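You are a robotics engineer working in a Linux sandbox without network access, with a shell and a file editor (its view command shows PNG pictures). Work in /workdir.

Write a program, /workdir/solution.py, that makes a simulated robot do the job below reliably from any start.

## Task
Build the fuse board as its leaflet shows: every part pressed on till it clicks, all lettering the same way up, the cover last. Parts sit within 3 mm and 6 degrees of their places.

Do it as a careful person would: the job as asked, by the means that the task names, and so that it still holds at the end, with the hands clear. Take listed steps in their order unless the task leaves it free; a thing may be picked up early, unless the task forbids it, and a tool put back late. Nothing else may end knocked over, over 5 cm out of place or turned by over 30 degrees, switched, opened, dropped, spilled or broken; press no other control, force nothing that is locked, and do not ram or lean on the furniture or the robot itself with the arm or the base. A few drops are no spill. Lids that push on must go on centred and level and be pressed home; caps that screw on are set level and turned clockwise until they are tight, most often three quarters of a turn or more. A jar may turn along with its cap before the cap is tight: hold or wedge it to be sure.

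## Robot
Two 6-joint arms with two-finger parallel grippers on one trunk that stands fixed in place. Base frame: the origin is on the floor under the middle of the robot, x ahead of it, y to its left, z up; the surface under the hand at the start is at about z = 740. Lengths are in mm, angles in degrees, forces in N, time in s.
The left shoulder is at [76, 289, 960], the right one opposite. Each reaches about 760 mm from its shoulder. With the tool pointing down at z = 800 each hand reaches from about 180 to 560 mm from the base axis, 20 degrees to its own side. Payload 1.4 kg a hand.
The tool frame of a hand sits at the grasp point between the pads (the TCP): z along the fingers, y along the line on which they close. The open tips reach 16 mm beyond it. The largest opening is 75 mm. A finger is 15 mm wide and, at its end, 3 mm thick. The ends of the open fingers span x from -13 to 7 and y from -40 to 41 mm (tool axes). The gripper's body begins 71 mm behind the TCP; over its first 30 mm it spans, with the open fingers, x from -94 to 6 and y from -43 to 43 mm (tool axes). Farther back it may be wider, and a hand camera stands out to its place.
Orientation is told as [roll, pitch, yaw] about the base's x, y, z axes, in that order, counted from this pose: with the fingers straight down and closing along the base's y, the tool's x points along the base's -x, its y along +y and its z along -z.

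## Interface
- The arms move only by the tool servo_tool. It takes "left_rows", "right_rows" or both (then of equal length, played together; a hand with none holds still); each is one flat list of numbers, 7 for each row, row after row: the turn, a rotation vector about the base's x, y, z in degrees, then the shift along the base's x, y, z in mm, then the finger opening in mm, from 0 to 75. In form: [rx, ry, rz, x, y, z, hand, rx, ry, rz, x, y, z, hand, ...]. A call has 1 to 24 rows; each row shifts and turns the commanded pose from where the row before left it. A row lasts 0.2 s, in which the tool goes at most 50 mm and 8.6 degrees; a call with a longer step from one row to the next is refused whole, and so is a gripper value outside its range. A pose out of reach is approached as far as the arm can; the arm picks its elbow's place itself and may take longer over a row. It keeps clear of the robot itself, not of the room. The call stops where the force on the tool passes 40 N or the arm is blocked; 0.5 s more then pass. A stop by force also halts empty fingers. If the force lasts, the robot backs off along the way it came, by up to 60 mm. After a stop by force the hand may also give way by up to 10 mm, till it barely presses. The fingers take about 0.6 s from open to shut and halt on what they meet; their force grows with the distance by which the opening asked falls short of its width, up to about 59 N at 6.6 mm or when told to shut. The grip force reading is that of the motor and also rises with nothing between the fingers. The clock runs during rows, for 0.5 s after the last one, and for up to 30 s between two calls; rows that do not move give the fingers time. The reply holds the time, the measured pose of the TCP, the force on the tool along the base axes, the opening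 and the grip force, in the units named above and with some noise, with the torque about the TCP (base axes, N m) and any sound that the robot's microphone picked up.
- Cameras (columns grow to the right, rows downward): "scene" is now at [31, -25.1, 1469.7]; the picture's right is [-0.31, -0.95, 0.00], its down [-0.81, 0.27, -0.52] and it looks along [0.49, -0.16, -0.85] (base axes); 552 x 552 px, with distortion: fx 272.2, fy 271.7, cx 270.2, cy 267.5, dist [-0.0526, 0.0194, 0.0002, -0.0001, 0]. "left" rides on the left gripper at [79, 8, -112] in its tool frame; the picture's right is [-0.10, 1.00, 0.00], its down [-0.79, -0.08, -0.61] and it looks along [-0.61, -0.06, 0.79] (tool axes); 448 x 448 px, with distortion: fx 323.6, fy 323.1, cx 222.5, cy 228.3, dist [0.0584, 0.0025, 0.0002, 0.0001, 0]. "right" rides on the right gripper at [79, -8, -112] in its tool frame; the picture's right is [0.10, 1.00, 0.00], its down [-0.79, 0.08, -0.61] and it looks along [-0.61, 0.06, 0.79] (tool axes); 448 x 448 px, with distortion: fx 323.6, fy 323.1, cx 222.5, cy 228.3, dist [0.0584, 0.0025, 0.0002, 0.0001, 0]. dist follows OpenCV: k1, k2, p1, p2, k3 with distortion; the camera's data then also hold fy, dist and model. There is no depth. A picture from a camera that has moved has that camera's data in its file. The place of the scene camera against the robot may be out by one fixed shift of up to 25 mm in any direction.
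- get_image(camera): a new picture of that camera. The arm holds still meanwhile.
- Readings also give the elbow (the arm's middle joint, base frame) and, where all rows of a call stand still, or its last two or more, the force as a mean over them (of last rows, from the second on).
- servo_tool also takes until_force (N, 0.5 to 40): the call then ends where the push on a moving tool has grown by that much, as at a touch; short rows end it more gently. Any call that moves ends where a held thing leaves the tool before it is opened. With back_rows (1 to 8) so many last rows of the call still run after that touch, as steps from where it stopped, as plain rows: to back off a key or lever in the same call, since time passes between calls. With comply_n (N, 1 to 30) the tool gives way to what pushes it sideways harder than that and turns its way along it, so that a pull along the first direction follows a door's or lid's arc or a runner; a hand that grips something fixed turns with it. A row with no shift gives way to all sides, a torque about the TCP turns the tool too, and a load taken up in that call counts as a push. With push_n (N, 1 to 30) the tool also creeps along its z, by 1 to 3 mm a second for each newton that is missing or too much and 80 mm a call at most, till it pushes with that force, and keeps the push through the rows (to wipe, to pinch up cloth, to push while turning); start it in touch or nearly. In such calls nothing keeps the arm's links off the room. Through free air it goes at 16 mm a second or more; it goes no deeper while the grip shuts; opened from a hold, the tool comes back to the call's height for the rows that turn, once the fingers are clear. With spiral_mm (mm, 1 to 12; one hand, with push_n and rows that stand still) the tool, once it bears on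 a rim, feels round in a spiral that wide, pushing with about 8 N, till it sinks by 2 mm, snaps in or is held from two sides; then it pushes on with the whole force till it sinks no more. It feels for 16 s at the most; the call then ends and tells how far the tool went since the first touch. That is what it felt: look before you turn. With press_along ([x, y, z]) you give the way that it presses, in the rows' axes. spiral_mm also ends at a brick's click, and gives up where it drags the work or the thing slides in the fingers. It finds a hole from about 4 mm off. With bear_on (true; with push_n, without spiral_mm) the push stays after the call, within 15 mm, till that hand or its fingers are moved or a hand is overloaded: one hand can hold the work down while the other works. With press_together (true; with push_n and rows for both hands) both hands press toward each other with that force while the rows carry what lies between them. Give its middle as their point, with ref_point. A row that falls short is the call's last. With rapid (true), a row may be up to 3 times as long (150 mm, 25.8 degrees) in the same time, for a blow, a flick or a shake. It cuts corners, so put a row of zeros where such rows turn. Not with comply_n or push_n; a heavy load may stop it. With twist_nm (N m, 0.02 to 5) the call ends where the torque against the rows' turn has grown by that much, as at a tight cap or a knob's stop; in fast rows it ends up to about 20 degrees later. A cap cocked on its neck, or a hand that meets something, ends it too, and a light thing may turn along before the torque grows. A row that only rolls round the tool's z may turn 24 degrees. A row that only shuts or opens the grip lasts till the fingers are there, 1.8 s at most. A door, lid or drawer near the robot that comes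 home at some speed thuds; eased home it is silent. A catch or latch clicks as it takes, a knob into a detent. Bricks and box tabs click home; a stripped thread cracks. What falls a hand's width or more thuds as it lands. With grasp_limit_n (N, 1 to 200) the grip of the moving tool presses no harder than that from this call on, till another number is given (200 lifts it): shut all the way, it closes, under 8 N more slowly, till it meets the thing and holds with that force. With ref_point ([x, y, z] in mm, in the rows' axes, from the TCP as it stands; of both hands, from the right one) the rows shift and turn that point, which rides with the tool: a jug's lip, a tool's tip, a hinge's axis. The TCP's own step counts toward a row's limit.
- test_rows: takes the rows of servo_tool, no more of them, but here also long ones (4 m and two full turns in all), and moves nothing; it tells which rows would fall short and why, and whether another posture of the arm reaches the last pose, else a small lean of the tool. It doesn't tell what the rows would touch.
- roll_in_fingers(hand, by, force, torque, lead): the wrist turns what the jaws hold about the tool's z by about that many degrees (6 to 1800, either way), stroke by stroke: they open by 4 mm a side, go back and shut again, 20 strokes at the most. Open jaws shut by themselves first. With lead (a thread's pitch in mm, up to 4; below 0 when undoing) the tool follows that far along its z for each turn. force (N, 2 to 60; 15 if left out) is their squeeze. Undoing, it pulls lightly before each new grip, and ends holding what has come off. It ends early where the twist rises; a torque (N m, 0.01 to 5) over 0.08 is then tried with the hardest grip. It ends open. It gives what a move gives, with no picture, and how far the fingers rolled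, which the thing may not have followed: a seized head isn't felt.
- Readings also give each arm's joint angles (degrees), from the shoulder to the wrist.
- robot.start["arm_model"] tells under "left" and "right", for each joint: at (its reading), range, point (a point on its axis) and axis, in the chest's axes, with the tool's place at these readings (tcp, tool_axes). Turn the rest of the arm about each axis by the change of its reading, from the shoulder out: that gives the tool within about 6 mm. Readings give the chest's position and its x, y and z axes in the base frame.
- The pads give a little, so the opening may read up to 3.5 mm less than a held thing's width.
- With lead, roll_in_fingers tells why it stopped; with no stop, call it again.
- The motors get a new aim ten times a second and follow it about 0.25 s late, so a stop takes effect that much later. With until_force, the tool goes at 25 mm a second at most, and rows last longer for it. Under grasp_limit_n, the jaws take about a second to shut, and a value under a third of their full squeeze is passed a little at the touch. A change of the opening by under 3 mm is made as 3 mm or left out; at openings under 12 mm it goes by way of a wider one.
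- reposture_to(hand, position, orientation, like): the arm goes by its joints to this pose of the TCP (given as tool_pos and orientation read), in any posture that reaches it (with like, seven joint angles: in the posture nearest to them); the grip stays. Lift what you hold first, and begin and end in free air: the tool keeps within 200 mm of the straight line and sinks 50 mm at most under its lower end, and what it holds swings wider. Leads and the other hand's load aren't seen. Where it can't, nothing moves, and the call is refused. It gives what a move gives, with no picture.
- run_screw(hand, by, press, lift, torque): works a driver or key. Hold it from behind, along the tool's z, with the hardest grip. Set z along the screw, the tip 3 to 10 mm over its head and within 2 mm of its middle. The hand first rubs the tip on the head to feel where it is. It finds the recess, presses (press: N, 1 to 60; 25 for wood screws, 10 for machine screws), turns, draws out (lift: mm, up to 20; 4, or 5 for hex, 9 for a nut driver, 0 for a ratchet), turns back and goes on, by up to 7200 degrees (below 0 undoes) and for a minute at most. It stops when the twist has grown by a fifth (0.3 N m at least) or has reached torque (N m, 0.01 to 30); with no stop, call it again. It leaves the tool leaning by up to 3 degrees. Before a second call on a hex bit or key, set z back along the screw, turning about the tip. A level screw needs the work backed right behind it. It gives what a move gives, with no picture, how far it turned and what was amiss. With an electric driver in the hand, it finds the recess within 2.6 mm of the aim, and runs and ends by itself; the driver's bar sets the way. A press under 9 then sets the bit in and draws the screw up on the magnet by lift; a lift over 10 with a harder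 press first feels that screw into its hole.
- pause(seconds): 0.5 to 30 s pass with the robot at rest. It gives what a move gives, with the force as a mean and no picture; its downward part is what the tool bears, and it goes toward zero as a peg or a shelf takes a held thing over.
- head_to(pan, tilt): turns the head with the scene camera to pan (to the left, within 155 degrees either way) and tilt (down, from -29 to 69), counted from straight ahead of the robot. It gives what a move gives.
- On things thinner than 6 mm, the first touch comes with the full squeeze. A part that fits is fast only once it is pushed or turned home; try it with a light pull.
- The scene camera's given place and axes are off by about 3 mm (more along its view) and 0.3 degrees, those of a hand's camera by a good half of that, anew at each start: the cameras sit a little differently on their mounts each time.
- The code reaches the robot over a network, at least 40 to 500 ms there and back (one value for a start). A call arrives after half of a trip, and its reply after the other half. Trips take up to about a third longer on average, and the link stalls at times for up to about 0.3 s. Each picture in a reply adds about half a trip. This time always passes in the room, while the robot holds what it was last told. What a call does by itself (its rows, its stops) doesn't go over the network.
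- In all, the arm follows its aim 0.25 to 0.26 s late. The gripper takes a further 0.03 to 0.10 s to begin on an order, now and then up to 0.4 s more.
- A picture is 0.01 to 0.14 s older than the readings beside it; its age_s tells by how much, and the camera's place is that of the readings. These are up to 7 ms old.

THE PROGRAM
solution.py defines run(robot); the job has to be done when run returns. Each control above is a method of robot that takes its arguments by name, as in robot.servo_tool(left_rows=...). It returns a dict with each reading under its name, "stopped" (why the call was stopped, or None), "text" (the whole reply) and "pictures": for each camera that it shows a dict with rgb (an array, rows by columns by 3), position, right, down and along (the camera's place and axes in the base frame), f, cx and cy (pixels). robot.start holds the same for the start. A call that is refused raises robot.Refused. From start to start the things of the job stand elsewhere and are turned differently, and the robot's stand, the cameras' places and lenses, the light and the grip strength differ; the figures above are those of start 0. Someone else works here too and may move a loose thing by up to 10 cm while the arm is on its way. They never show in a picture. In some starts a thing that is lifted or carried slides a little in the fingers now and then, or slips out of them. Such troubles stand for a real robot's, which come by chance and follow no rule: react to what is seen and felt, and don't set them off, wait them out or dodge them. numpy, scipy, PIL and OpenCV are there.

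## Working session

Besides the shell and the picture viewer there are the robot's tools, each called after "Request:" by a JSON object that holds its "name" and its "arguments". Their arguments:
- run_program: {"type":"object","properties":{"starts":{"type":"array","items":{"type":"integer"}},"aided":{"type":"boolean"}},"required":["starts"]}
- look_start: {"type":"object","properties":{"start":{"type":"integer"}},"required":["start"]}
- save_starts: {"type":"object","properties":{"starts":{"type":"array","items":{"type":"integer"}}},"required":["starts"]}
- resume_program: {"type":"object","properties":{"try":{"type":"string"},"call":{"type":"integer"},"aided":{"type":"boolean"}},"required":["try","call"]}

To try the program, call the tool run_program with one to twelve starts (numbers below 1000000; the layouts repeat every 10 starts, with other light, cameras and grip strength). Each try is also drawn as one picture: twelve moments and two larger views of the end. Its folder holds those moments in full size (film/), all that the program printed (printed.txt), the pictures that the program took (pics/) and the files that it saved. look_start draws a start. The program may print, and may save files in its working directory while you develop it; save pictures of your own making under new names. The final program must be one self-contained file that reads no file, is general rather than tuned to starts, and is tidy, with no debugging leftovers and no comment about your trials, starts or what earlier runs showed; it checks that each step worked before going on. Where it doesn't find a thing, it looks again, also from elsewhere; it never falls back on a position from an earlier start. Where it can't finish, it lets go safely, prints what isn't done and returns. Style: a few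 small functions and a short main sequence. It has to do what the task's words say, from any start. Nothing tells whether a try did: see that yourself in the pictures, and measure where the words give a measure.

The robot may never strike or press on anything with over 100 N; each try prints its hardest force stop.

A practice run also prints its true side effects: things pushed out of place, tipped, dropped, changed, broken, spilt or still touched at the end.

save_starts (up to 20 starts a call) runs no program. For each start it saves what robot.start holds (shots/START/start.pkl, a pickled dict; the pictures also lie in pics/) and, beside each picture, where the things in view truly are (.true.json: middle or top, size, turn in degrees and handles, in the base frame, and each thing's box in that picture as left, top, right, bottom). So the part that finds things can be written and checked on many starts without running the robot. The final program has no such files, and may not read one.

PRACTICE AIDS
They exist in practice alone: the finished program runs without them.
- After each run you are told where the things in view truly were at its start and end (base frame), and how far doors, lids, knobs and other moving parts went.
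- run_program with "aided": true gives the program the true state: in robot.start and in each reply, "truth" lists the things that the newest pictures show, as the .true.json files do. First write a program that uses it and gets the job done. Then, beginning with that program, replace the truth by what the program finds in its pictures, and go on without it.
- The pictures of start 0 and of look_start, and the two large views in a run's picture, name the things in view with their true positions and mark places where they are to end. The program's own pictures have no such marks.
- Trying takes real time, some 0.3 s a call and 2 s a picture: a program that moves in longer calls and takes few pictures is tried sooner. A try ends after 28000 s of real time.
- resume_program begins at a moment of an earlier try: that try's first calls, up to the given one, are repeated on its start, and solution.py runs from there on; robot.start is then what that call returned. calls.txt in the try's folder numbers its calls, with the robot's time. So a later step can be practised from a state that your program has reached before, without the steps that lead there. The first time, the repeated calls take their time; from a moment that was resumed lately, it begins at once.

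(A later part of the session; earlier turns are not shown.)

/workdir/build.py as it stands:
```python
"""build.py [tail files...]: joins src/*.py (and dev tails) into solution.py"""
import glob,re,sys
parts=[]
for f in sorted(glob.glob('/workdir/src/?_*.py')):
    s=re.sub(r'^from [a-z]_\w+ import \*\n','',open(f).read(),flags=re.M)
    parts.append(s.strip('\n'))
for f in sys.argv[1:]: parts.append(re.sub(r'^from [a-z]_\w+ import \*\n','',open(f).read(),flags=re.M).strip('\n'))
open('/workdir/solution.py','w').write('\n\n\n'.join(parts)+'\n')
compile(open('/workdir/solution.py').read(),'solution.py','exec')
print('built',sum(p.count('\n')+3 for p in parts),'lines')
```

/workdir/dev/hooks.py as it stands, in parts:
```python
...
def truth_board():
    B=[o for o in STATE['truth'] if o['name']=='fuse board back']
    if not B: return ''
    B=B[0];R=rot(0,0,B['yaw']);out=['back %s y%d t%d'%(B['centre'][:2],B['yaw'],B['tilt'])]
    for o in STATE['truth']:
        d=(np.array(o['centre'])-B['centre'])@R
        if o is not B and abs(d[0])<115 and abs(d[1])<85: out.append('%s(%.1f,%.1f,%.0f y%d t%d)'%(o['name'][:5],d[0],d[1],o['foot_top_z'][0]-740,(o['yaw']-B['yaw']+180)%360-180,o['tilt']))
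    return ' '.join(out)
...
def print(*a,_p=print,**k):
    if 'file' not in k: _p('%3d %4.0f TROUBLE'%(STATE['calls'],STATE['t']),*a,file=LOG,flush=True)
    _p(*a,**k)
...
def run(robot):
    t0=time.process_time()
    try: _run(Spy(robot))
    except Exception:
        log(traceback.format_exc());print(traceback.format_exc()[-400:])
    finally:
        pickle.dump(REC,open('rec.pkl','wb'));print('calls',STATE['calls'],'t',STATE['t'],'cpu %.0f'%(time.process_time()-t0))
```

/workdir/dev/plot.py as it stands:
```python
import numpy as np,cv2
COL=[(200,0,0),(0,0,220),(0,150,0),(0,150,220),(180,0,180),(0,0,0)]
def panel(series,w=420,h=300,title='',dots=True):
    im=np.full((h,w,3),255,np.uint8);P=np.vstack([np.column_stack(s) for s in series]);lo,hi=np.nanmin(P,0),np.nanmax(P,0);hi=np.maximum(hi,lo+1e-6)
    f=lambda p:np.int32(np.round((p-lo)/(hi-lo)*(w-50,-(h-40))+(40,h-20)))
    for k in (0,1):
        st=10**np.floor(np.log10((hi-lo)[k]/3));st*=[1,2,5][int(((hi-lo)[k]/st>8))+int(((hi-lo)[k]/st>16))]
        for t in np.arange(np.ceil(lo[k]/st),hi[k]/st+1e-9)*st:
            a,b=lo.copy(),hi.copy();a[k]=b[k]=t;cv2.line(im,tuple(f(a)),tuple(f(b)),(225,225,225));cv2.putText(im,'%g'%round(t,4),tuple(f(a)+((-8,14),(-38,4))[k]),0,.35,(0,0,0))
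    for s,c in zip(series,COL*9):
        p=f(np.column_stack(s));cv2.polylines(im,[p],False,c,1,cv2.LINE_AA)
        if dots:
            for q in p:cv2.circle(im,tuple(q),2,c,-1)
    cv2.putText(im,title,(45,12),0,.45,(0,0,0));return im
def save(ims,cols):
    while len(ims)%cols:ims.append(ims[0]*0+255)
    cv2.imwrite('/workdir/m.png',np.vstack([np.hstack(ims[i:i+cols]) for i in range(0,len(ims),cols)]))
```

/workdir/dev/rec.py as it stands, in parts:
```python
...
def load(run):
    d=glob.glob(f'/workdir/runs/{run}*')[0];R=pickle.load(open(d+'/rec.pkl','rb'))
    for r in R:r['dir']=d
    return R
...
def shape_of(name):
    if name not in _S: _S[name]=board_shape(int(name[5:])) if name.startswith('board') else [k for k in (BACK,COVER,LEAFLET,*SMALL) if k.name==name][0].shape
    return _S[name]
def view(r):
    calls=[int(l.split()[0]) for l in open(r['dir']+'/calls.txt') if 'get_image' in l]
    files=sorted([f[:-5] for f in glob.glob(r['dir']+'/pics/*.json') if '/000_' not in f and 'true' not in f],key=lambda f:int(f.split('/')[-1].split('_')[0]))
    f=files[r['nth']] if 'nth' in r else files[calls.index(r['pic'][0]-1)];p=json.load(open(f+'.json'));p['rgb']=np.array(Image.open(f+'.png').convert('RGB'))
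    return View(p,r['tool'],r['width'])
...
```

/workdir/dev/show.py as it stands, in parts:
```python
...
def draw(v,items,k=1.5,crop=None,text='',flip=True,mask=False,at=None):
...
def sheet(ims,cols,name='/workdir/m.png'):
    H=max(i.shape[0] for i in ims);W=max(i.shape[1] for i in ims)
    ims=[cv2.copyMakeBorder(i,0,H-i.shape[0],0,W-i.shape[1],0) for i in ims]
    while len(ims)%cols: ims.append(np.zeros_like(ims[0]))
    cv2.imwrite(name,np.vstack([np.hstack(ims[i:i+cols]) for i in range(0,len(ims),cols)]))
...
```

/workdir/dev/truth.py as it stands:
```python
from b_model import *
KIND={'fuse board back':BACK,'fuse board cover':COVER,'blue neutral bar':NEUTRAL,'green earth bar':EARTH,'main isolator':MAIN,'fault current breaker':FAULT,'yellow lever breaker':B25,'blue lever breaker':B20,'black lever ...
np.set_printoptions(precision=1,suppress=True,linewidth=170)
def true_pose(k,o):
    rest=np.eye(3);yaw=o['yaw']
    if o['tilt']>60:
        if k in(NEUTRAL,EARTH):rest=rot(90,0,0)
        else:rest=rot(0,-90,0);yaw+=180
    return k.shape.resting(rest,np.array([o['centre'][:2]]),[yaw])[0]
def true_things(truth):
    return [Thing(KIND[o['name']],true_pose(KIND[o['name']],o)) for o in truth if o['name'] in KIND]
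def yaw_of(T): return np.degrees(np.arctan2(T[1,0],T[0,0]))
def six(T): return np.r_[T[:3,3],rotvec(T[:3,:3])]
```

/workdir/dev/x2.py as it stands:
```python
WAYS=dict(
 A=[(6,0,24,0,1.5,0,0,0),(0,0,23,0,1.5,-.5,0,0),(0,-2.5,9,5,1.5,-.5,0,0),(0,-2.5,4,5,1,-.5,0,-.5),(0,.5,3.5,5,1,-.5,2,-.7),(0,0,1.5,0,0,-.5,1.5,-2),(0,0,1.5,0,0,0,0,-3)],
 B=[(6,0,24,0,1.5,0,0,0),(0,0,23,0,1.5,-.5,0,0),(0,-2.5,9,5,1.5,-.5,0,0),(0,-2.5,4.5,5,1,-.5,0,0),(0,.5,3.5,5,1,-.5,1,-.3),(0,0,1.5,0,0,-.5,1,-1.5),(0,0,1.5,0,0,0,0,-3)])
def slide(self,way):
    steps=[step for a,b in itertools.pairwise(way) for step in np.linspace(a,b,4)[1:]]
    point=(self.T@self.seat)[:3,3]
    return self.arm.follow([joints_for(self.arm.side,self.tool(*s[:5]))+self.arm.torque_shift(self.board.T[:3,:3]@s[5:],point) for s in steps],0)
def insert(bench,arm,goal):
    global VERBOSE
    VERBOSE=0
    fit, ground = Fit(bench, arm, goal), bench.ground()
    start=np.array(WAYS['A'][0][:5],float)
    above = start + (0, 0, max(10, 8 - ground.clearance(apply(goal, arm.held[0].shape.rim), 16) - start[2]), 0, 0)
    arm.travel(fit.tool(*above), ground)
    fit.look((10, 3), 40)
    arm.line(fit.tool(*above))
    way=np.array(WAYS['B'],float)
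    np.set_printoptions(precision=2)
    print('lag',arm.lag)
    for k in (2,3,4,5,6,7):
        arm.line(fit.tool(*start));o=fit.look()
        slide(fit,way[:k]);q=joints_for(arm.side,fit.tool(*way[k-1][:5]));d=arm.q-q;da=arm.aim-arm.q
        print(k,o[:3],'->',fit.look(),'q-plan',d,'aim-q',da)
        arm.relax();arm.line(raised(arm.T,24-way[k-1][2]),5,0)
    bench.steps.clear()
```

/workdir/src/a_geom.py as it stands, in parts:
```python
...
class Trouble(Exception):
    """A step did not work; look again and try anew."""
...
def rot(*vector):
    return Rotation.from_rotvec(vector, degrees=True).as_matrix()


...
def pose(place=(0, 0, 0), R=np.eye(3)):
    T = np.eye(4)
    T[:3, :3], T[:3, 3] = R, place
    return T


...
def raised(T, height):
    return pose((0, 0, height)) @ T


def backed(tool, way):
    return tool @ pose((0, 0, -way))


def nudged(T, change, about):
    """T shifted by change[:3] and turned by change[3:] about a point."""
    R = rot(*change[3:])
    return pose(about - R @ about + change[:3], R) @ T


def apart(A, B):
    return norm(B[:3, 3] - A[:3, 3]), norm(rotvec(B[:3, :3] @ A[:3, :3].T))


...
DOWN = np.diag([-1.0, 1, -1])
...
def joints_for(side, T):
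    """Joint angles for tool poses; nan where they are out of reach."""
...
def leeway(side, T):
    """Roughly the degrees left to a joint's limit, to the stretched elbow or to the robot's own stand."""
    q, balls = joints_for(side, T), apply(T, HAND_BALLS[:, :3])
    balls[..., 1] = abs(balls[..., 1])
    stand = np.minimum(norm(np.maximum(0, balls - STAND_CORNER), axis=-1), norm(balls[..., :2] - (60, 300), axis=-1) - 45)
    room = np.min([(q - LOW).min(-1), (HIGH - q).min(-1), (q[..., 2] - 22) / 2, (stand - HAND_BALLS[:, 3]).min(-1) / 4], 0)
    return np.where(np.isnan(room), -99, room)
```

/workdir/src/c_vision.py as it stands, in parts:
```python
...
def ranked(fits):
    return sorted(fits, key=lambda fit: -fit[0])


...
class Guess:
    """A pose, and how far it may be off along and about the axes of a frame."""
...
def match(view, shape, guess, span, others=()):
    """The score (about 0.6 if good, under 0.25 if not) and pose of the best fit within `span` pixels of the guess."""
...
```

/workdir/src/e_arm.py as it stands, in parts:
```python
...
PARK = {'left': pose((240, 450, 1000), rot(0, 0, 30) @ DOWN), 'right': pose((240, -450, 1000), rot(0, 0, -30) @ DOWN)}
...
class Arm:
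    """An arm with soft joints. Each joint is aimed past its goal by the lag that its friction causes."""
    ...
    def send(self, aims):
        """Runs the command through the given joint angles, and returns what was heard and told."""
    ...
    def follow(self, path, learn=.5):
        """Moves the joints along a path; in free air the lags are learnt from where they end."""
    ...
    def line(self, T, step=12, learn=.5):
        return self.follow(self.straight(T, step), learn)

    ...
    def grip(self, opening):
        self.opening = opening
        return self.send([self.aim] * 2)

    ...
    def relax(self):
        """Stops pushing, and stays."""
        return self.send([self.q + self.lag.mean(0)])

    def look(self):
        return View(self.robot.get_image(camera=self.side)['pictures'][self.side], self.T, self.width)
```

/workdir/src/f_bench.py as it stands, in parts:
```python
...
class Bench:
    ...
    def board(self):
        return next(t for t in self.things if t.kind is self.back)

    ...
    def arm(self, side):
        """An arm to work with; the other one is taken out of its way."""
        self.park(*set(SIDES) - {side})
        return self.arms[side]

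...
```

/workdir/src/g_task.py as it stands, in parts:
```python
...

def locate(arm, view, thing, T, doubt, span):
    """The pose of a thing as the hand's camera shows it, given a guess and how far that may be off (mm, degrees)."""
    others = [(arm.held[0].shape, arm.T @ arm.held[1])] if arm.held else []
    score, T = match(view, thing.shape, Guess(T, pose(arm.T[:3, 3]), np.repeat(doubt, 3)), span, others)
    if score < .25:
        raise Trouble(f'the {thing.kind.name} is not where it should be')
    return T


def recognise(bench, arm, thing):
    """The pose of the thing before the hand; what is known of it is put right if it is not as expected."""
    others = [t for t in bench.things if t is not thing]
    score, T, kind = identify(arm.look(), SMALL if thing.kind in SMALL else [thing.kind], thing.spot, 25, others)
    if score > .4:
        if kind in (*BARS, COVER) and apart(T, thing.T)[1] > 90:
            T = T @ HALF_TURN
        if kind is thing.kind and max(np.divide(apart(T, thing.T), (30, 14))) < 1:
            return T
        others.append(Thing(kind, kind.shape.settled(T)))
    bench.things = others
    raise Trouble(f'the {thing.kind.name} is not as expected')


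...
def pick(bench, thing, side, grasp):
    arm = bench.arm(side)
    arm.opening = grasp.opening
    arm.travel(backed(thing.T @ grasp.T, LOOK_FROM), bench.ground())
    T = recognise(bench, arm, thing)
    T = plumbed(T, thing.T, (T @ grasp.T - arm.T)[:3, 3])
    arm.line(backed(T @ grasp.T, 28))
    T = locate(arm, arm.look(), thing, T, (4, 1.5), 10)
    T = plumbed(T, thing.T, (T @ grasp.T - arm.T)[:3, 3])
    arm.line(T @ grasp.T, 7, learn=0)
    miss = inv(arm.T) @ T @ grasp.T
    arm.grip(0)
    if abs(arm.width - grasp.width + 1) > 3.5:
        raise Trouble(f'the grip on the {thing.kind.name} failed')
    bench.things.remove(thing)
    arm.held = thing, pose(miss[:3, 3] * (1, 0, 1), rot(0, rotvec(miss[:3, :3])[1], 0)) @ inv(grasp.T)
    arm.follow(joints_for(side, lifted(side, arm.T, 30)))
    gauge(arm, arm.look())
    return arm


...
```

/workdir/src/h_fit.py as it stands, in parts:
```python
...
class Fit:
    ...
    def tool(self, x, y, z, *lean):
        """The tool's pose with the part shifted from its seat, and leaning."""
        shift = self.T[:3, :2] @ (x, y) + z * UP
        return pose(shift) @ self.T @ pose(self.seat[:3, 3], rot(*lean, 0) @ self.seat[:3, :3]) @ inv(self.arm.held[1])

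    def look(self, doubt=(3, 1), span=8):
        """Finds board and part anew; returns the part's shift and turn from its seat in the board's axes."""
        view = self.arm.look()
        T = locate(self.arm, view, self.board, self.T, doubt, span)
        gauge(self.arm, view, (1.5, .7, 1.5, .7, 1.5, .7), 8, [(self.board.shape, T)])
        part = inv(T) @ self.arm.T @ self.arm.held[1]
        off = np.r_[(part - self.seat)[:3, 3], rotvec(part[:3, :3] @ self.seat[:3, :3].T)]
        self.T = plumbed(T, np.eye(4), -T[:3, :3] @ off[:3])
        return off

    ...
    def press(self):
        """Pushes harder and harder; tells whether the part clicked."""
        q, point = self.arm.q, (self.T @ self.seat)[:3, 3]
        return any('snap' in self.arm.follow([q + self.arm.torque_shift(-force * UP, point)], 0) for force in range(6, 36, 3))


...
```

Request:
{"name": "resume_program", "arguments": {"try": "024_start28", "call": 424, "aided": true}}

```text
start 28: the program ran to its end; ended at 979 s after 43 calls; force stops 0; side effects: wf breaker0 is still touched; picture: runs/030_start28/film.png
truly, at the start (base frame, mm): fuse board back middle [409.0, -131.0, 752.0], turned -85.0 degrees; blue neutral bar middle [544.0, -35.0, 746.0], turned -70.0 degrees; green earth bar middle [272.0, -206.0, 746.0], turned -108.0 degrees; main isolator middle [539.0, -502.0, 758.0], turned -68.0 degrees; fault current breaker middle [501.0, -314.0, 758.0], turned 124.0 degrees; yellow lever breaker middle [269.0, 92.0, 778.0], turned -104.0 degrees; blue lever breaker middle [425.0, 80.0, 778.0], turned -73.0 degrees; black lever breaker middle [527.0, 45.0, 778.0], turned -80.0 degrees; black lever breaker middle [419.0, 22.0, 778.0], turned -93.0 degrees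; green lever breaker middle [472.0, 156.0, 778.0], turned -63.0 degrees; green lever breaker middle [375.0, 162.0, 778.0], turned -98.0 degrees; fuse board cover middle [329.0, -420.0, 771.0], turned -101.0 degrees; screw foot middle [355.0, 410.0, 766.0], turned -90.0 degrees; screw foot middle [355.0, 330.0, 766.0], turned -90.0 degrees; screw foot middle [435.0, 410.0, 766.0], turned -90.0 degrees; thick pine block middle [395.0, 370.0, 753.0], turned -90.0 degrees
truly, at the end (base frame, mm): fuse board back middle [415.0, -130.0, 752.0], turned -84.0 degrees; blue neutral bar middle [470.0, -79.0, 757.0], turned 96.0 degrees; green earth bar middle [479.0, -169.0, 757.0], turned -85.0 degrees; main isolator middle [407.0, -58.0, 783.0], turned -84.0 degrees; fault current breaker middle [411.0, -94.0, 783.0], turned -84.0 degrees; yellow lever breaker middle [234.0, -443.0, 966.0], turned 148.0 degrees; blue lever breaker middle [425.0, 80.0, 778.0], turned -73.0 degrees; black lever breaker middle [527.0, 45.0, 778.0], turned -80.0 degrees; black lever breaker middle [419.0, 22.0, 778.0], turned -93.0 degrees; green lever breaker middle [472.0, 156.0, 778.0], turned -63.0 degrees; green lever breaker middle [375.0, 162.0, 778.0], turned -98.0 degrees; fuse board cover middle [298.0, -365.0, 771.0], turned -101.0 degrees; screw foot middle [355.0, 410.0, 766.0], turned -90.0 degrees; screw foot middle [355.0, 330.0, 766.0], turned -90.0 degrees; thick pine block middle [395.0, 370.0, 753.0], turned -90.0 degrees; screw foot middle [435.0, 410.0, 766.0], turned -90.0 degrees
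lag [[-0.14 -2.06 -0.9  -2.08 -1.26 -0.7 ]
 [ 0.35  1.3   1.44  0.44  1.19  0.81]]
2 [10.26 -2.57 20.45] -> [-1.39  2.85 23.65  0.58  1.85  0.08] q-plan [-0.2  -0.17 -0.08 -0.5  -0.5  -0.26] aim-q [ 0.69  1.31 -0.87 -1.85 -1.54  1.06]
3 [ 4.72 -2.06 22.9 ] -> [ 1.06 -3.08  8.03  5.03  1.85 -0.16] q-plan [-0.07 -0.12  0.22 -0.05 -0.34 -0.04] aim-q [ 0.55 -1.97  1.02 -2.31  0.79  0.84]
4 [ 4.35 -0.84 26.08] -> [ 0.18 -2.06  3.6   5.19  1.96  0.06] q-plan [-0.12  0.05  0.09 -0.17 -0.53 -0.35] aim-q [ 0.61  1.25  1.15 -2.2   0.97  1.15]
5 [ 4.12 -1.13 24.65] -> [-0.88  0.68  3.27  4.91  2.32 -0.12] q-plan [-0.34  0.14 -0.16 -0.31 -0.34 -0.26] aim-q [ 0.16  1.23 -1.4  -3.92  1.29 -1.02]
6 [ 5.69  3.06 23.9 ] -> [-1.1   0.51  4.68  0.42  1.02  0.1 ] q-plan [ 0.01 -0.27 -0.28 -0.   -0.03 -0.16] aim-q [-0.17  1.88 -0.97 -1.47 -1.43 -1.02]
7 [ 4.77  0.44 23.48] -> [-0.37  0.31  4.79  0.58  0.25  0.05] q-plan [ 0.15 -0.33  0.18 -0.11  0.29  0.09] aim-q [-0.36  2.5   1.68  1.03  1.11  0.75]
Traceback (most recent call last):
  File "solution.py", line 1335, in run
    try: _run(Spy(robot))
         ~~~~^^^^^^^^^^^^
  File "solution.py", line 1192, in run
    work(bench)
    ~~~~^^^^^^^
  File "solution.py", line 1271, in g
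    r=f(*a,**k)
  File "solution.py", line 1170, in work
    kind, seat = bench.steps[0]
                 ~~~~~~~~~~~^^^
IndexError: list index out of range

calls 467 t 978.6 cpu 3
```

```bash
cd /workdir; python3 - <<'E'
s=open('dev/x2.py').read()
a=s.index("    way=np.array(WAYS['B'],float)")
s=s[:a]+'''    np.set_printoptions(precision=2)
    for x in (4,3.3,2.6,2,1.5,1,.5):
        way=np.array([(x,-2.5,12,5,0,0,0,0),(x,-2.5,4.5,5,0,0,0,0),(x,.5,3.5,5,0,0,1,-.3),(x,0,0,0,0,0,1,-2),(x,0,0,0,0,0,0,-5)],float)
        arm.line(fit.tool(x+2,0,24,0,0));arm.line(fit.tool(*way[0][:5]));o=fit.look()
        slide(fit,way);o2=fit.look()
        ok=o2[2]<3 and fit.press()
        print(x,o[:3],'->',o2,ok,fit.look(),truth_board()[-30:])
        arm.relax()
        if ok: break
        arm.line(raised(arm.T,20),5,0)
    print('relaxed',fit.look())
    held=arm.held;arm.grip(56);print('open',truth_board()[-30:])
    v=arm.look();T=locate(arm,v,fit.board,fit.T,(3,1),8);s,U=match(v,held[0].shape,Guess(T@fit.seat,T@fit.seat,(3,1,1,1,1,1)),8,[(fit.board.shape,T)])
    print(s,six(inv(T@fit.seat)@U),truth_board()[-30:])
    arm.held=None;arm.line(backed(arm.T,35))
    raise SystemExit
'''
open('dev/x2.py','w').write(s)
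s=open('dev/hooks.py').read()
s=s.replace("    except Exception:\n","    except SystemExit: pass\n    except Exception:\n")
open('dev/hooks.py','w').write(s)
E
python3 build.py dev/truth.py dev/x2.py dev/hooks.py
```

```text
built 1349 lines
```

Request:
{"name": "resume_program", "arguments": {"try": "024_start28", "call": 424, "aided": true}}

```text
start 28: the program ran to its end; ended at 1096 s after 104 calls; force stops 0; side effects: wf safety is still touched; wf breaker0 is still touched; picture: runs/031_start28/film.png
truly, at the start (base frame, mm): fuse board back middle [409.0, -131.0, 752.0], turned -85.0 degrees; blue neutral bar middle [544.0, -35.0, 746.0], turned -70.0 degrees; green earth bar middle [272.0, -206.0, 746.0], turned -108.0 degrees; main isolator middle [539.0, -502.0, 758.0], turned -68.0 degrees; fault current breaker middle [501.0, -314.0, 758.0], turned 124.0 degrees; yellow lever breaker middle [269.0, 92.0, 778.0], turned -104.0 degrees; blue lever breaker middle [425.0, 80.0, 778.0], turned -73.0 degrees; black lever breaker middle [527.0, 45.0, 778.0], turned -80.0 degrees; black lever breaker middle [419.0, 22.0, 778.0], turned -93.0 degrees; green lever breaker middle [472.0, 156.0, 778.0], turned -63.0 degrees; green lever breaker middle [375.0, 162.0, 778.0], turned -98.0 degrees; fuse board cover middle [329.0, -420.0, 771.0], turned -101.0 degrees; screw foot middle [355.0, 410.0, 766.0], turned -90.0 degrees; screw foot middle [355.0, 330.0, 766.0], turned -90.0 degrees; screw foot middle [435.0, 410.0, 766.0], turned -90.0 degrees; thick pine block middle [395.0, 370.0, 753.0], turned -90.0 degrees
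truly, at the end (base frame, mm): fuse board back middle [414.0, -129.0, 752.0], turned -84.0 degrees; blue neutral bar middle [469.0, -78.0, 757.0], turned 96.0 degrees; green earth bar middle [478.0, -167.0, 757.0], turned -85.0 degrees; main isolator middle [406.0, -57.0, 783.0], turned -84.0 degrees; fault current breaker middle [410.0, -93.0, 783.0], turned -84.0 degrees; yellow lever breaker middle [404.0, -124.0, 792.0], turned -84.0 degrees; blue lever breaker middle [425.0, 80.0, 778.0], turned -73.0 degrees; black lever breaker middle [527.0, 45.0, 778.0], turned -80.0 degrees; black lever breaker middle [419.0, 22.0, 778.0], turned -93.0 degrees; green lever breaker middle [472.0, 156.0, 778.0], turned -63.0 degrees; green lever breaker middle [375.0, 162.0, 778.0], turned -98.0 degrees; fuse board cover middle [298.0, -365.0, 771.0], turned -101.0 degrees; screw foot middle [355.0, 410.0, 766.0], turned -90.0 degrees; screw foot middle [355.0, 330.0, 766.0], turned -90.0 degrees; thick pine block middle [395.0, 370.0, 753.0], turned -90.0 degrees; screw foot middle [435.0, 410.0, 766.0], turned -90.0 degrees
the board is not where it should be
4 [ 7.22 -7.42  8.13] -> [ 7.91 -0.1   0.63  1.1  -0.62 -1.43] False [ 7.97  0.01  0.43  1.19 -0.62 -1.49]  t0) yello(-1.1,-0.9,5 y-1 t2)
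the board is not where it should be
4 [ 6.08 -4.77  8.78] -> [ 8.41 -0.17  0.25  0.33 -0.82 -0.65] False [15.35 -0.29  0.34  0.19 -0.95 -0.65] 0 t0) yello(-1.1,-0.9,5 y0 t2)
the board is not where it should be
calls 528 t 1095.2 cpu 8
```

```bash
cd /workdir; python3 - <<'E'
s=open('dev/rec.py').read()
s=s.replace("f=files[r['nth']] if 'nth' in r else files[calls.index(r['pic'][0]-1)]","f=files[calls.index(r['pic'][0]-('/021' in r['dir']))-len(calls)]")
open('dev/rec.py','w').write(s)
E
grep  "match\|TROUBLE" runs/031*/log.txt | cut -c1-120 | sed 's/ \+/ /g' | grep -v "yellow" | head -30; cd dev; python3 - <<'E'
from rec import *
R=[r for r in load('031') if r['shape'].startswith('board')]
sel=[r for r in R if r['score']<.3][:3]+R[2:4]+R[-2:-1]
sheet([draw(view(r),[(shape_of(r['shape']),r['T']),(shape_of(r['others'][0][0]),r['others'][0][1],(0,255,255))],1.25,(560,420),at=(224,165),text='%d %.2f'%(r['pic'][0],r['score'])) for r in sel],3)
E
```

```text
426 918 match board67 0.62 [ 2.8 5.6 -3.4 0.5 -1.2 0.2] pic 426
430 924 match board67 0.63 [ 0.42 3.36 2.39 -0.71 -0.28 0.08] pic 430
432 928 match board67 0.63 [-3.12 -0.18 -2.35 0.19 0.85 0.27] pic 432
443 944 match board67 0.20 [-4.73 -3.11 -2.05 -0.15 -0.15 -0.33] pic 443
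443 944 TROUBLE the board is not where it should be
464 988 match board67 0.60 [ 2.24 7.41 -3.34 0.26 -1.06 0.17] pic 464
468 993 match board67 0.66 [ 0.75 1.75 2.27 -0.45 -0.4 0.05] pic 468
470 997 match board67 0.62 [-0.33 0.69 -2.3 0.04 0.79 1.02] pic 470
481 1014 match board67 0.52 [-4.95 -4.33 -8.23 -1.04 1.29 -0.16] pic 481
481 1014 TROUBLE 4 [ 7.22 -7.42 8.13] -> [ 7.91 -0.1 0.63 1.1 -0.62 -1.43] False [ 7.97 0.01 0.43 1.19 -0.62 -1.
486 1020 match board67 0.13 [ 4.59 -0.55 -1.2 1.1 -1.37 -0.14] pic 486
486 1020 TROUBLE the board is not where it should be
506 1063 match board67 0.61 [ 4.47 8.77 -3.26 0.35 -1.27 1.02] pic 506
510 1069 match board67 0.62 [ 1.34 2.09 2.37 -0.45 -0.24 -0.01] pic 510
512 1073 match board67 0.61 [-3.24 0.13 -2.45 -0.02 0.75 0.36] pic 512
523 1089 match board67 0.35 [-6.51 3.31 -8.14 -0.88 1.29 0.05] pic 523
523 1089 TROUBLE 4 [ 6.08 -4.77 8.78] -> [ 8.41 -0.17 0.25 0.33 -0.82 -0.65] False [15.35 -0.29 0.34 0.19 -0.95 -0.
528 1095 match board67 0.09 [ 0.43 -1.32 3.48 0.47 1.02 -0.15] pic 528
528 1095 TROUBLE the board is not where it should be
528 1095 TROUBLE calls 528 t 1095.2 cpu 8
```

View /workdir/m.png

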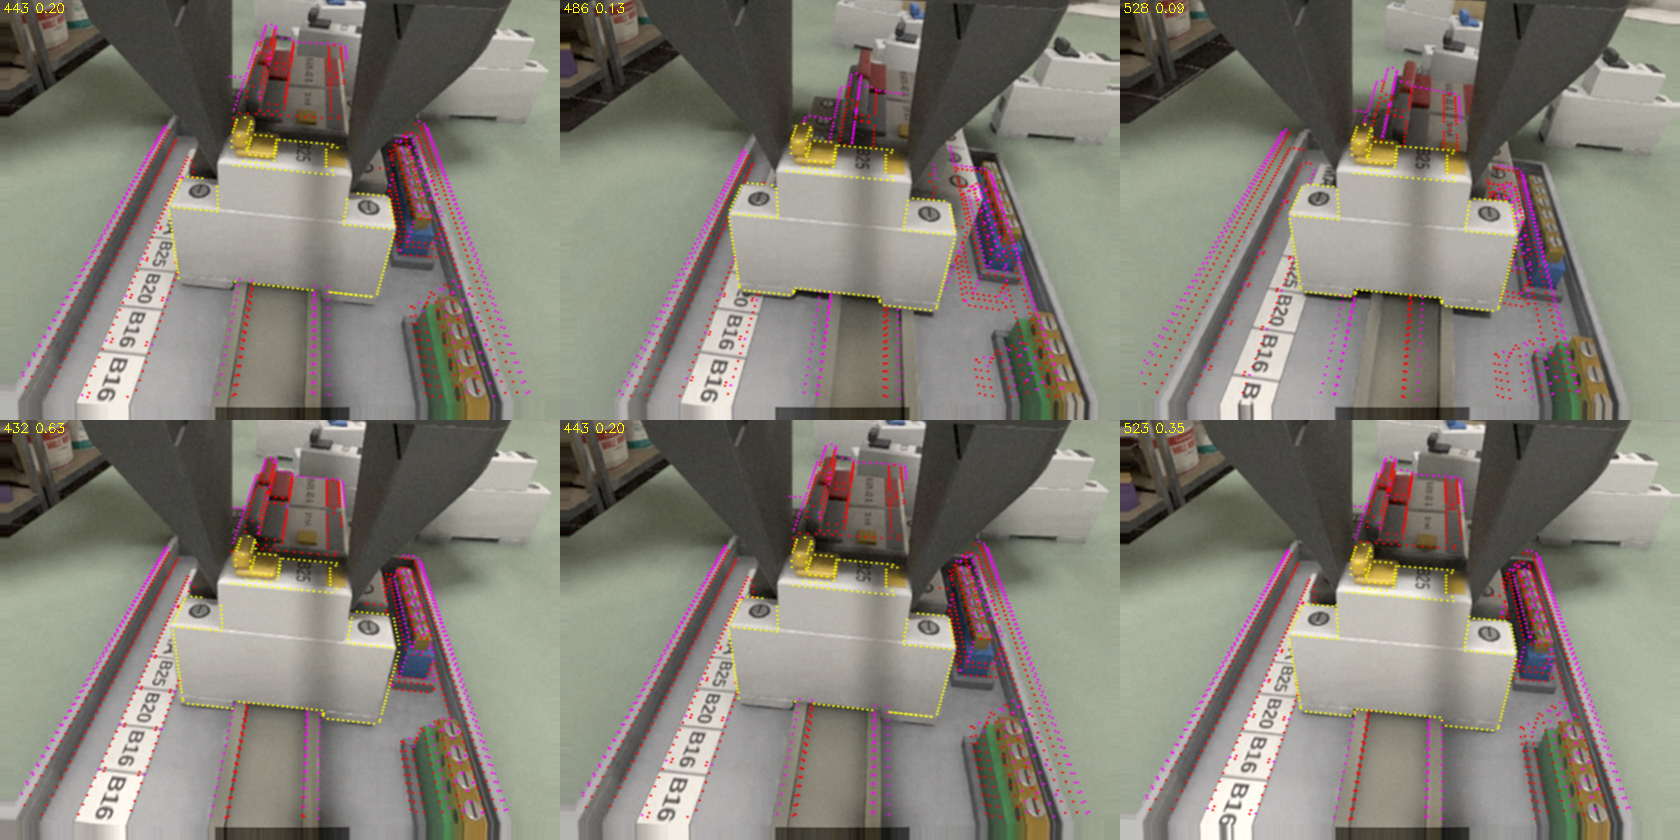

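```bash
cd /workdir; python3 - <<'E'
def sub(f,a,b):
    s=open(f).read();assert a in s,(f,a);open(f,'w').write(s.replace(a,b))
s=open('src/g_task.py').read()
a=s.index('def locate');b=s.index('def recognise')
s=s[:a]+'''def locate(arm, view, thing, T):
    """The pose of a thing as the hand's camera shows it; the search widens if it is not close to the guess."""
    others, fits = [(arm.held[0].shape, arm.T @ arm.held[1])] if arm.held else [], []
    for doubt, span in ((4, 1.2), 10), ((10, 2.5), 40):
        fits.append(match(view, thing.shape, Guess(T, pose(arm.T[:3, 3]), np.repeat(doubt, 3)), span, others))
        if fits[-1][0] > .5:
            break
    score, T = ranked(fits)[0]
    if score < .25:
        raise Trouble(f'the {thing.kind.name} is not where it should be')
    return T


'''+s[b:]
s=s.replace("locate(arm, arm.look(), thing, T, (4, 1.5), 10)","locate(arm, arm.look(), thing, T)")
open('src/g_task.py','w').write(s)
sub('src/h_fit.py','def look(self, doubt=(3, 1), span=8):','def look(self):')
sub('src/h_fit.py','self.T, doubt, span)','self.T)')
sub('src/h_fit.py','fit.look((10, 3), 40)','fit.look()')
s=open('dev/x2.py').read().replace('fit.look((10, 3), 40)','fit.look()').replace(',fit.T,(3,1),8)',',fit.T)')
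a=s.index("    for x in (4,");b=s.index("    print('relaxed'")
s=s[:a]+'''    x=7
    way=np.array([(x,-2.5,12,5,0,0,0,0),(x,-2.5,4.5,5,0,0,0,0),(x,.5,3.5,5,0,0,1,-.3),(x,0,0,0,0,0,1,-2),(x,0,0,0,0,0,0,-4)],float)
    arm.line(fit.tool(x+2,0,24,0,0));fit.look();arm.line(fit.tool(*way[0][:5]));o=fit.look()
    slide(fit,way);o=fit.look();print(o)
    for goal in (3.6,2.8,2.1,1.4):
        arm.relax();arm.line(fit.tool(o[0],0,2.5,0,0),learn=0);o=fit.look();print('up',o)
        for k in range(30):
            if o[0]<goal: break
            before=arm.T;arm.send([arm.aim+(.08,0,0,0,0,0)])
            if apart(before,arm.T)[0]>.4:o=fit.look()
        ok=fit.press();print(goal,o,ok,fit.look(),truth_board()[-30:])
        arm.relax();o=fit.look()
        if ok: break
'''+s[b:]
open('dev/x2.py','w').write(s)
E
python3 build.py dev/truth.py dev/x2.py dev/hooks.py
```

```text
built 1357 lines
```

Request:
{"name": "resume_program", "arguments": {"try": "024_start28", "call": 424, "aided": true}}

```text
start 28: the program ran to its end; ended at 1135 s after 226 calls; force stops 0; side effects: none; picture: runs/032_start28/film.png
truly, at the start (base frame, mm): fuse board back middle [409.0, -131.0, 752.0], turned -85.0 degrees; blue neutral bar middle [544.0, -35.0, 746.0], turned -70.0 degrees; green earth bar middle [272.0, -206.0, 746.0], turned -108.0 degrees; main isolator middle [539.0, -502.0, 758.0], turned -68.0 degrees; fault current breaker middle [501.0, -314.0, 758.0], turned 124.0 degrees; yellow lever breaker middle [269.0, 92.0, 778.0], turned -104.0 degrees; blue lever breaker middle [425.0, 80.0, 778.0], turned -73.0 degrees; black lever breaker middle [527.0, 45.0, 778.0], turned -80.0 degrees; black lever breaker middle [419.0, 22.0, 778.0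], turned -93.0 degrees; green lever breaker middle [472.0, 156.0, 778.0], turned -63.0 degrees; green lever breaker middle [375.0, 162.0, 778.0], turned -98.0 degrees; fuse board cover middle [329.0, -420.0, 771.0], turned -101.0 degrees; screw foot middle [355.0, 410.0, 766.0], turned -90.0 degrees; screw foot middle [355.0, 330.0, 766.0], turned -90.0 degrees; screw foot middle [435.0, 410.0, 766.0], turned -90.0 degrees; thick pine block middle [395.0, 370.0, 753.0], turned -90.0 degrees
truly, at the end (base frame, mm): fuse board back middle [406.0, -124.0, 752.0], turned -84.0 degrees; blue neutral bar middle [461.0, -73.0, 757.0], turned 96.0 degrees; green earth bar middle [470.0, -162.0, 757.0], turned -85.0 degrees; main isolator middle [398.0, -52.0, 783.0], turned -84.0 degrees; fault current breaker middle [402.0, -88.0, 783.0], turned -84.0 degrees; yellow lever breaker middle [406.0, -124.0, 783.0], turned -84.0 degrees; blue lever breaker middle [425.0, 80.0, 778.0], turned -73.0 degrees; black lever breaker middle [527.0, 45.0, 778.0], turned -80.0 degrees; black lever breaker middle [419.0, 22.0, 778.0], turned -93.0 degrees; green lever breaker middle [472.0, 156.0, 778.0], turned -63.0 degrees; green lever breaker middle [375.0, 162.0, 778.0], turned -98.0 degrees; fuse board cover middle [298.0, -365.0, 771.0], turned -101.0 degrees; screw foot middle [355.0, 410.0, 766.0], turned -90.0 degrees; screw foot middle [355.0, 330.0, 766.0], turned -90.0 degrees; thick pine block middle [395.0, 370.0, 753.0], turned -90.0 degrees; screw foot middle [435.0, 410.0, 766.0], turned -90.0 degrees
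[ 6.02  0.55  0.5   0.67 -0.2  -0.1 ]
up [ 6.1  -0.42  3.35  0.3  -0.46 -0.07]
3.6 [ 6.13 -0.12  3.52 -0.03 -1.35  0.75] False [ 9.74 -0.47  0.52  0.08 -2.35  0.37]  y1 t0) yello(0.0,0.0,5 y1 t4)
up [ 8.84 -0.56  0.7   0.26 -0.43  0.35]
2.8 [ 6.03 -0.11  2.96  1.17 -0.26  0.87] False [ 8.23 -0.23  0.77  1.48 -1.37  0.59] 0 t0) yello(-1.1,-0.9,5 y0 t3)
up [ 6.86 -1.06  3.86  0.49 -0.44  0.62]
2.1 [ 5.82 -0.93  4.28  0.3  -1.03  1.  ] False [ 9.59 -0.2   0.64  1.13 -1.96  0.43] 0 t0) yello(-1.2,-1.9,5 y0 t4)
up [ 8.56 -0.29  0.81  0.65 -0.75  0.48]
1.4 [ 7.16 -0.2   1.88  0.73 -0.34  0.95] False [ 8.02 -0.18  0.54  1.36 -1.23  0.35] 0 t0) yello(-2.2,-1.8,5 y0 t3)
relaxed [ 8.14 -0.16  0.81  1.58 -1.22  0.36]
open 0 t0) yello(-2.2,-1.8,5 y0 t3)
0.4585812547752255 [ 7.86  0.04 -0.22  0.15  1.37  0.16]  y0 t0) yello(0.0,0.0,5 y0 t0)
calls 650 t 1134.5 cpu 12
```

```bash
cd /workdir; cat > dev/x1.py <<'E'
import pickle
def run(robot):
    rng=np.random.default_rng(int(robot.start['right_tool_pos'][0]*10));L=[]
    left=Arm(robot,'left');left.line(PARK['left'],40)
    arm=Arm(robot,'right');lag=arm.lag.copy()
    send=arm.send
    def spy(aims):
        q,a=arm.q,arm.aim;r=send(aims);L.append(dict(q0=q,a0=a,aims=np.array(aims),q1=arm.q,tag=tag));return r
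    arm.send=spy
    for k in range(22):
        while 1:
            r,az=rng.uniform(300,480),np.radians(rng.uniform(-15,35))
            T=pose((60+r*np.cos(az),-300+r*np.sin(az),rng.uniform(890,920)),rot(*rng.normal(size=2)*10,0)@rot(0,0,rng.uniform(-90,110))@DOWN)
            if min(leeway('right',T),leeway('right',backed(T,40)))>8: break
        tag='travel';arm.follow(np.linspace(arm.q,joints_for('right',backed(T,40)),8)[1:],0)
        for tag,step,size in (('line12',12,0),('small',12,4),('line4',4,-20),('slow',1.5,4)):
            T=nudged(backed(T,min(0,size)),rng.normal(size=6)*(3,3,2,1,1,1),T[:3,3]);arm.line(T,step,0)
    pickle.dump(L,open('L.pkl','wb'))
E
python3 build.py dev/x1.py
```

```text
built 1221 lines
```

Request:
{"name": "run_program", "arguments": {"starts": [20,21,22], "aided": true}}

```text
start 20: the program ran to its end; ended at 244 s after 113 calls; force stops 0; side effects: none; picture: runs/033_start20/film.png
truly, at the start (base frame, mm): fuse board back middle [454.0, -106.0, 752.0], turned 174.0 degrees; blue neutral bar middle [355.0, -254.0, 746.0], turned 179.0 degrees; green earth bar middle [474.0, -263.0, 746.0], turned -151.0 degrees; main isolator middle [581.0, -471.0, 758.0], turned -115.0 degrees; fault current breaker middle [586.0, -358.0, 758.0], turned 96.0 degrees; yellow lever breaker middle [358.0, 87.0, 778.0], turned -67.0 degrees; blue lever breaker middle [517.0, 88.0, 778.0], turned -87.0 degrees; black lever breaker middle [508.0, 35.0, 778.0], turned -103.0 degrees; black lever breaker middle [382.0, 20.0, 778.0], turned -101.0 degrees; green lever breaker middle [594.0, 204.0, 778.0], turned -80.0 degrees; green lever breaker middle [441.0, 187.0, 778.0], turned -61.0 degrees; fuse board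 cover middle [370.0, -433.0, 771.0], turned -88.0 degrees; screw foot middle [405.0, 410.0, 766.0], turned -90.0 degrees; screw foot middle [405.0, 330.0, 766.0], turned -90.0 degrees; thick pine block middle [445.0, 370.0, 753.0], turned -90.0 degrees; screw foot middle [485.0, 410.0, 766.0], turned -90.0 degrees
truly, at the end (base frame, mm): fuse board back middle [454.0, -106.0, 752.0], turned 174.0 degrees; blue neutral bar middle [355.0, -254.0, 746.0], turned 179.0 degrees; green earth bar middle [474.0, -263.0, 746.0], turned -151.0 degrees; main isolator middle [581.0, -471.0, 758.0], turned -115.0 degrees; fault current breaker middle [586.0, -358.0, 758.0], turned 96.0 degrees; yellow lever breaker middle [358.0, 87.0, 778.0], turned -67.0 degrees; blue lever breaker middle [517.0, 88.0, 778.0], turned -87.0 degrees; black lever breaker middle [508.0, 35.0, 778.0], turned -103.0 degrees; black lever breaker middle [382.0, 20.0, 778.0], turned -101.0 degrees; green lever breaker middle [594.0, 204.0, 778.0], turned -80.0 degrees; green lever breaker middle [441.0, 187.0, 778.0], turned -61.0 degrees; fuse board cover middle [370.0, -433.0, 771.0], turned -88.0 degrees; screw foot middle [405.0, 410.0, 766.0], turned -90.0 degrees; screw foot middle [405.0, 330.0, 766.0], turned -90.0 degrees; thick pine block middle [445.0, 370.0, 753.0], turned -90.0 degrees; screw foot middle [485.0, 410.0, 766.0], turned -90.0 degrees

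start 21: the program ran to its end; ended at 241 s after 113 calls; force stops 0; side effects: none; picture: runs/033_start21/film.png
truly, at the start (base frame, mm): fuse board back middle [473.0, -194.0, 752.0], turned -92.0 degrees; blue neutral bar middle [498.0, -413.0, 746.0], turned 82.0 degrees; green earth bar middle [554.0, 128.0, 746.0], turned 30.0 degrees; main isolator middle [630.0, -574.0, 758.0], turned 95.0 degrees; fault current breaker middle [590.0, -383.0, 758.0], turned 140.0 degrees; yellow lever breaker middle [361.0, 28.0, 778.0], turned -103.0 degrees; blue lever breaker middle [501.0, 53.0, 778.0], turned -99.0 degrees; black lever breaker middle [606.0, -44.0, 778.0], turned -73.0 degrees; black lever breaker middle [466.0, -6.0, 778.0], turned -79.0 degrees; green lever breaker middle [691.0, 60.0, 778.0], turned -64.0 degrees; green lever breaker middle [340.0, 114.0, 778.0], turned -104.0 degrees; fuse board cover middle [364.0, -456.0, 771.0], turned -75.0 degrees; screw foot middle [405.0, 360.0, 766.0], turned -90.0 degrees; screw foot middle [405.0, 280.0, 766.0], turned -90.0 degrees; screw foot middle [485.0, 360.0, 766.0], turned -90.0 degrees; thick pine block middle [445.0, 320.0, 753.0], turned -90.0 degrees
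truly, at the end (base frame, mm): fuse board back middle [473.0, -194.0, 752.0], turned -92.0 degrees; blue neutral bar middle [498.0, -413.0, 746.0], turned 82.0 degrees; green earth bar middle [554.0, 128.0, 746.0], turned 30.0 degrees; fault current breaker middle [590.0, -383.0, 758.0], turned 140.0 degrees; yellow lever breaker middle [361.0, 28.0, 778.0], turned -103.0 degrees; blue lever breaker middle [501.0, 53.0, 778.0], turned -99.0 degrees; black lever breaker middle [606.0, -44.0, 778.0], turned -73.0 degrees; black lever breaker middle [466.0, -6.0, 778.0], turned -79.0 degrees; green lever breaker middle [691.0, 60.0, 778.0], turned -64.0 degrees; green lever breaker middle [340.0, 114.0, 778.0], turned -104.0 degrees; fuse board cover middle [364.0, -456.0, 771.0], turned -75.0 degrees; screw foot middle [405.0, 360.0, 766.0], turned -90.0 degrees; screw foot middle [405.0, 280.0, 766.0], turned -90.0 degrees; screw foot middle [485.0, 360.0, 766.0], turned -90.0 degrees; thick pine block middle [445.0, 320.0, 753.0], turned -90.0 degrees; cabinet floor panel middle [464.0, 600.0, 749.0], turned -90.0 degrees

start 22: the program ran to its end; ended at 238 s after 114 calls; force stops 0; side effects: none; picture: runs/033_start22/film.png
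truly, at the start (base frame, mm): fuse board back middle [516.0, -132.0, 752.0], turned -90.0 degrees; blue neutral bar middle [307.0, -69.0, 746.0], turned -166.0 degrees; green earth bar middle [360.0, -177.0, 746.0], turned 74.0 degrees; main isolator middle [659.0, -378.0, 758.0], turned 103.0 degrees; fault current breaker middle [538.0, -324.0, 758.0], turned 38.0 degrees; yellow lever breaker middle [468.0, 123.0, 778.0], turned -94.0 degrees; blue lever breaker middle [592.0, 87.0, 778.0], turned -73.0 degrees; black lever breaker middle [529.0, 15.0, 778.0], turned -76.0 degrees; black lever breaker middle [408.0, 19.0, 778.0], turned -107.0 degrees; green lever breaker middle [556.0, 212.0, 778.0], turned -79.0 degrees; green lever breaker middle [363.0, 118.0, 778.0], turned -124.0 degrees; fuse board cover middle [379.0, -423.0, 771.0], turned -95.0 degrees; screw foot middle [405.0, 410.0, 766.0], turned -90.0 degrees; screw foot middle [405.0, 330.0, 766.0], turned -90.0 degrees; thick pine block middle [445.0, 370.0, 753.0], turned -90.0 degrees; screw foot middle [485.0, 410.0, 766.0], turned -90.0 degrees
truly, at the end (base frame, mm): fuse board back middle [516.0, -132.0, 752.0], turned -90.0 degrees; blue neutral bar middle [307.0, -69.0, 746.0], turned -166.0 degrees; green earth bar middle [360.0, -177.0, 746.0], turned 74.0 degrees; main isolator middle [659.0, -378.0, 758.0], turned 103.0 degrees; fault current breaker middle [538.0, -324.0, 758.0], turned 38.0 degrees; yellow lever breaker middle [468.0, 123.0, 778.0], turned -94.0 degrees; blue lever breaker middle [592.0, 87.0, 778.0], turned -73.0 degrees; black lever breaker middle [529.0, 15.0, 778.0], turned -76.0 degrees; black lever breaker middle [408.0, 19.0, 778.0], turned -107.0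 degrees; green lever breaker middle [556.0, 212.0, 778.0], turned -79.0 degrees; green lever breaker middle [363.0, 118.0, 778.0], turned -124.0 degrees; fuse board cover middle [379.0, -423.0, 771.0], turned -95.0 degrees; screw foot middle [405.0, 410.0, 766.0], turned -90.0 degrees; screw foot middle [405.0, 330.0, 766.0], turned -90.0 degrees; thick pine block middle [445.0, 370.0, 753.0], turned -90.0 degrees; fuse board leaflet middle [762.0, -67.0, 873.0], turned -90.0 degrees
```

```bash
cd /workdir/dev; cat > lagfit.py <<'E'
from plot import *
import pickle,sys
np.set_printoptions(precision=2,suppress=True,linewidth=170)
ims=[];D={}
for s in (20,21,22):
    L=pickle.load(open(f'/workdir/runs/033_start{s}/L.pkl','rb'))
    lag=np.array([l['aims'][-1]-l['q1'] for l in L]);run=np.array([l['aims'][-1]-l['aims'][0] for l in L]);v=np.array([l['aims'][-2]-l['aims'][-3] for l in L])/.2
    moved=np.array([l['q1']-l['q0'] for l in L]);q=np.array([l['q1'] for l in L]);D[s]=lag,v,moved,q,[l['tag'] for l in L]
def scatter(series,title):
    import plot
    o=cv2.polylines;cv2.polylines=lambda *a:None
    im=panel(series,title=title,w=520,h=380);cv2.polylines=o;return im
f=lambda v:np.sign(v)*np.sqrt(abs(v))
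for j in range(6):
    ims.append(scatter([(f(D[s][1][abs(D[s][2][:,j])>.2,j]),D[s][0][abs(D[s][2][:,j])>.2,j]) for s in D],'j%d lag vs sqrt(speed)'%j))
save(ims,3)
E
python3 lagfit.py
```

```text
(no output)
```

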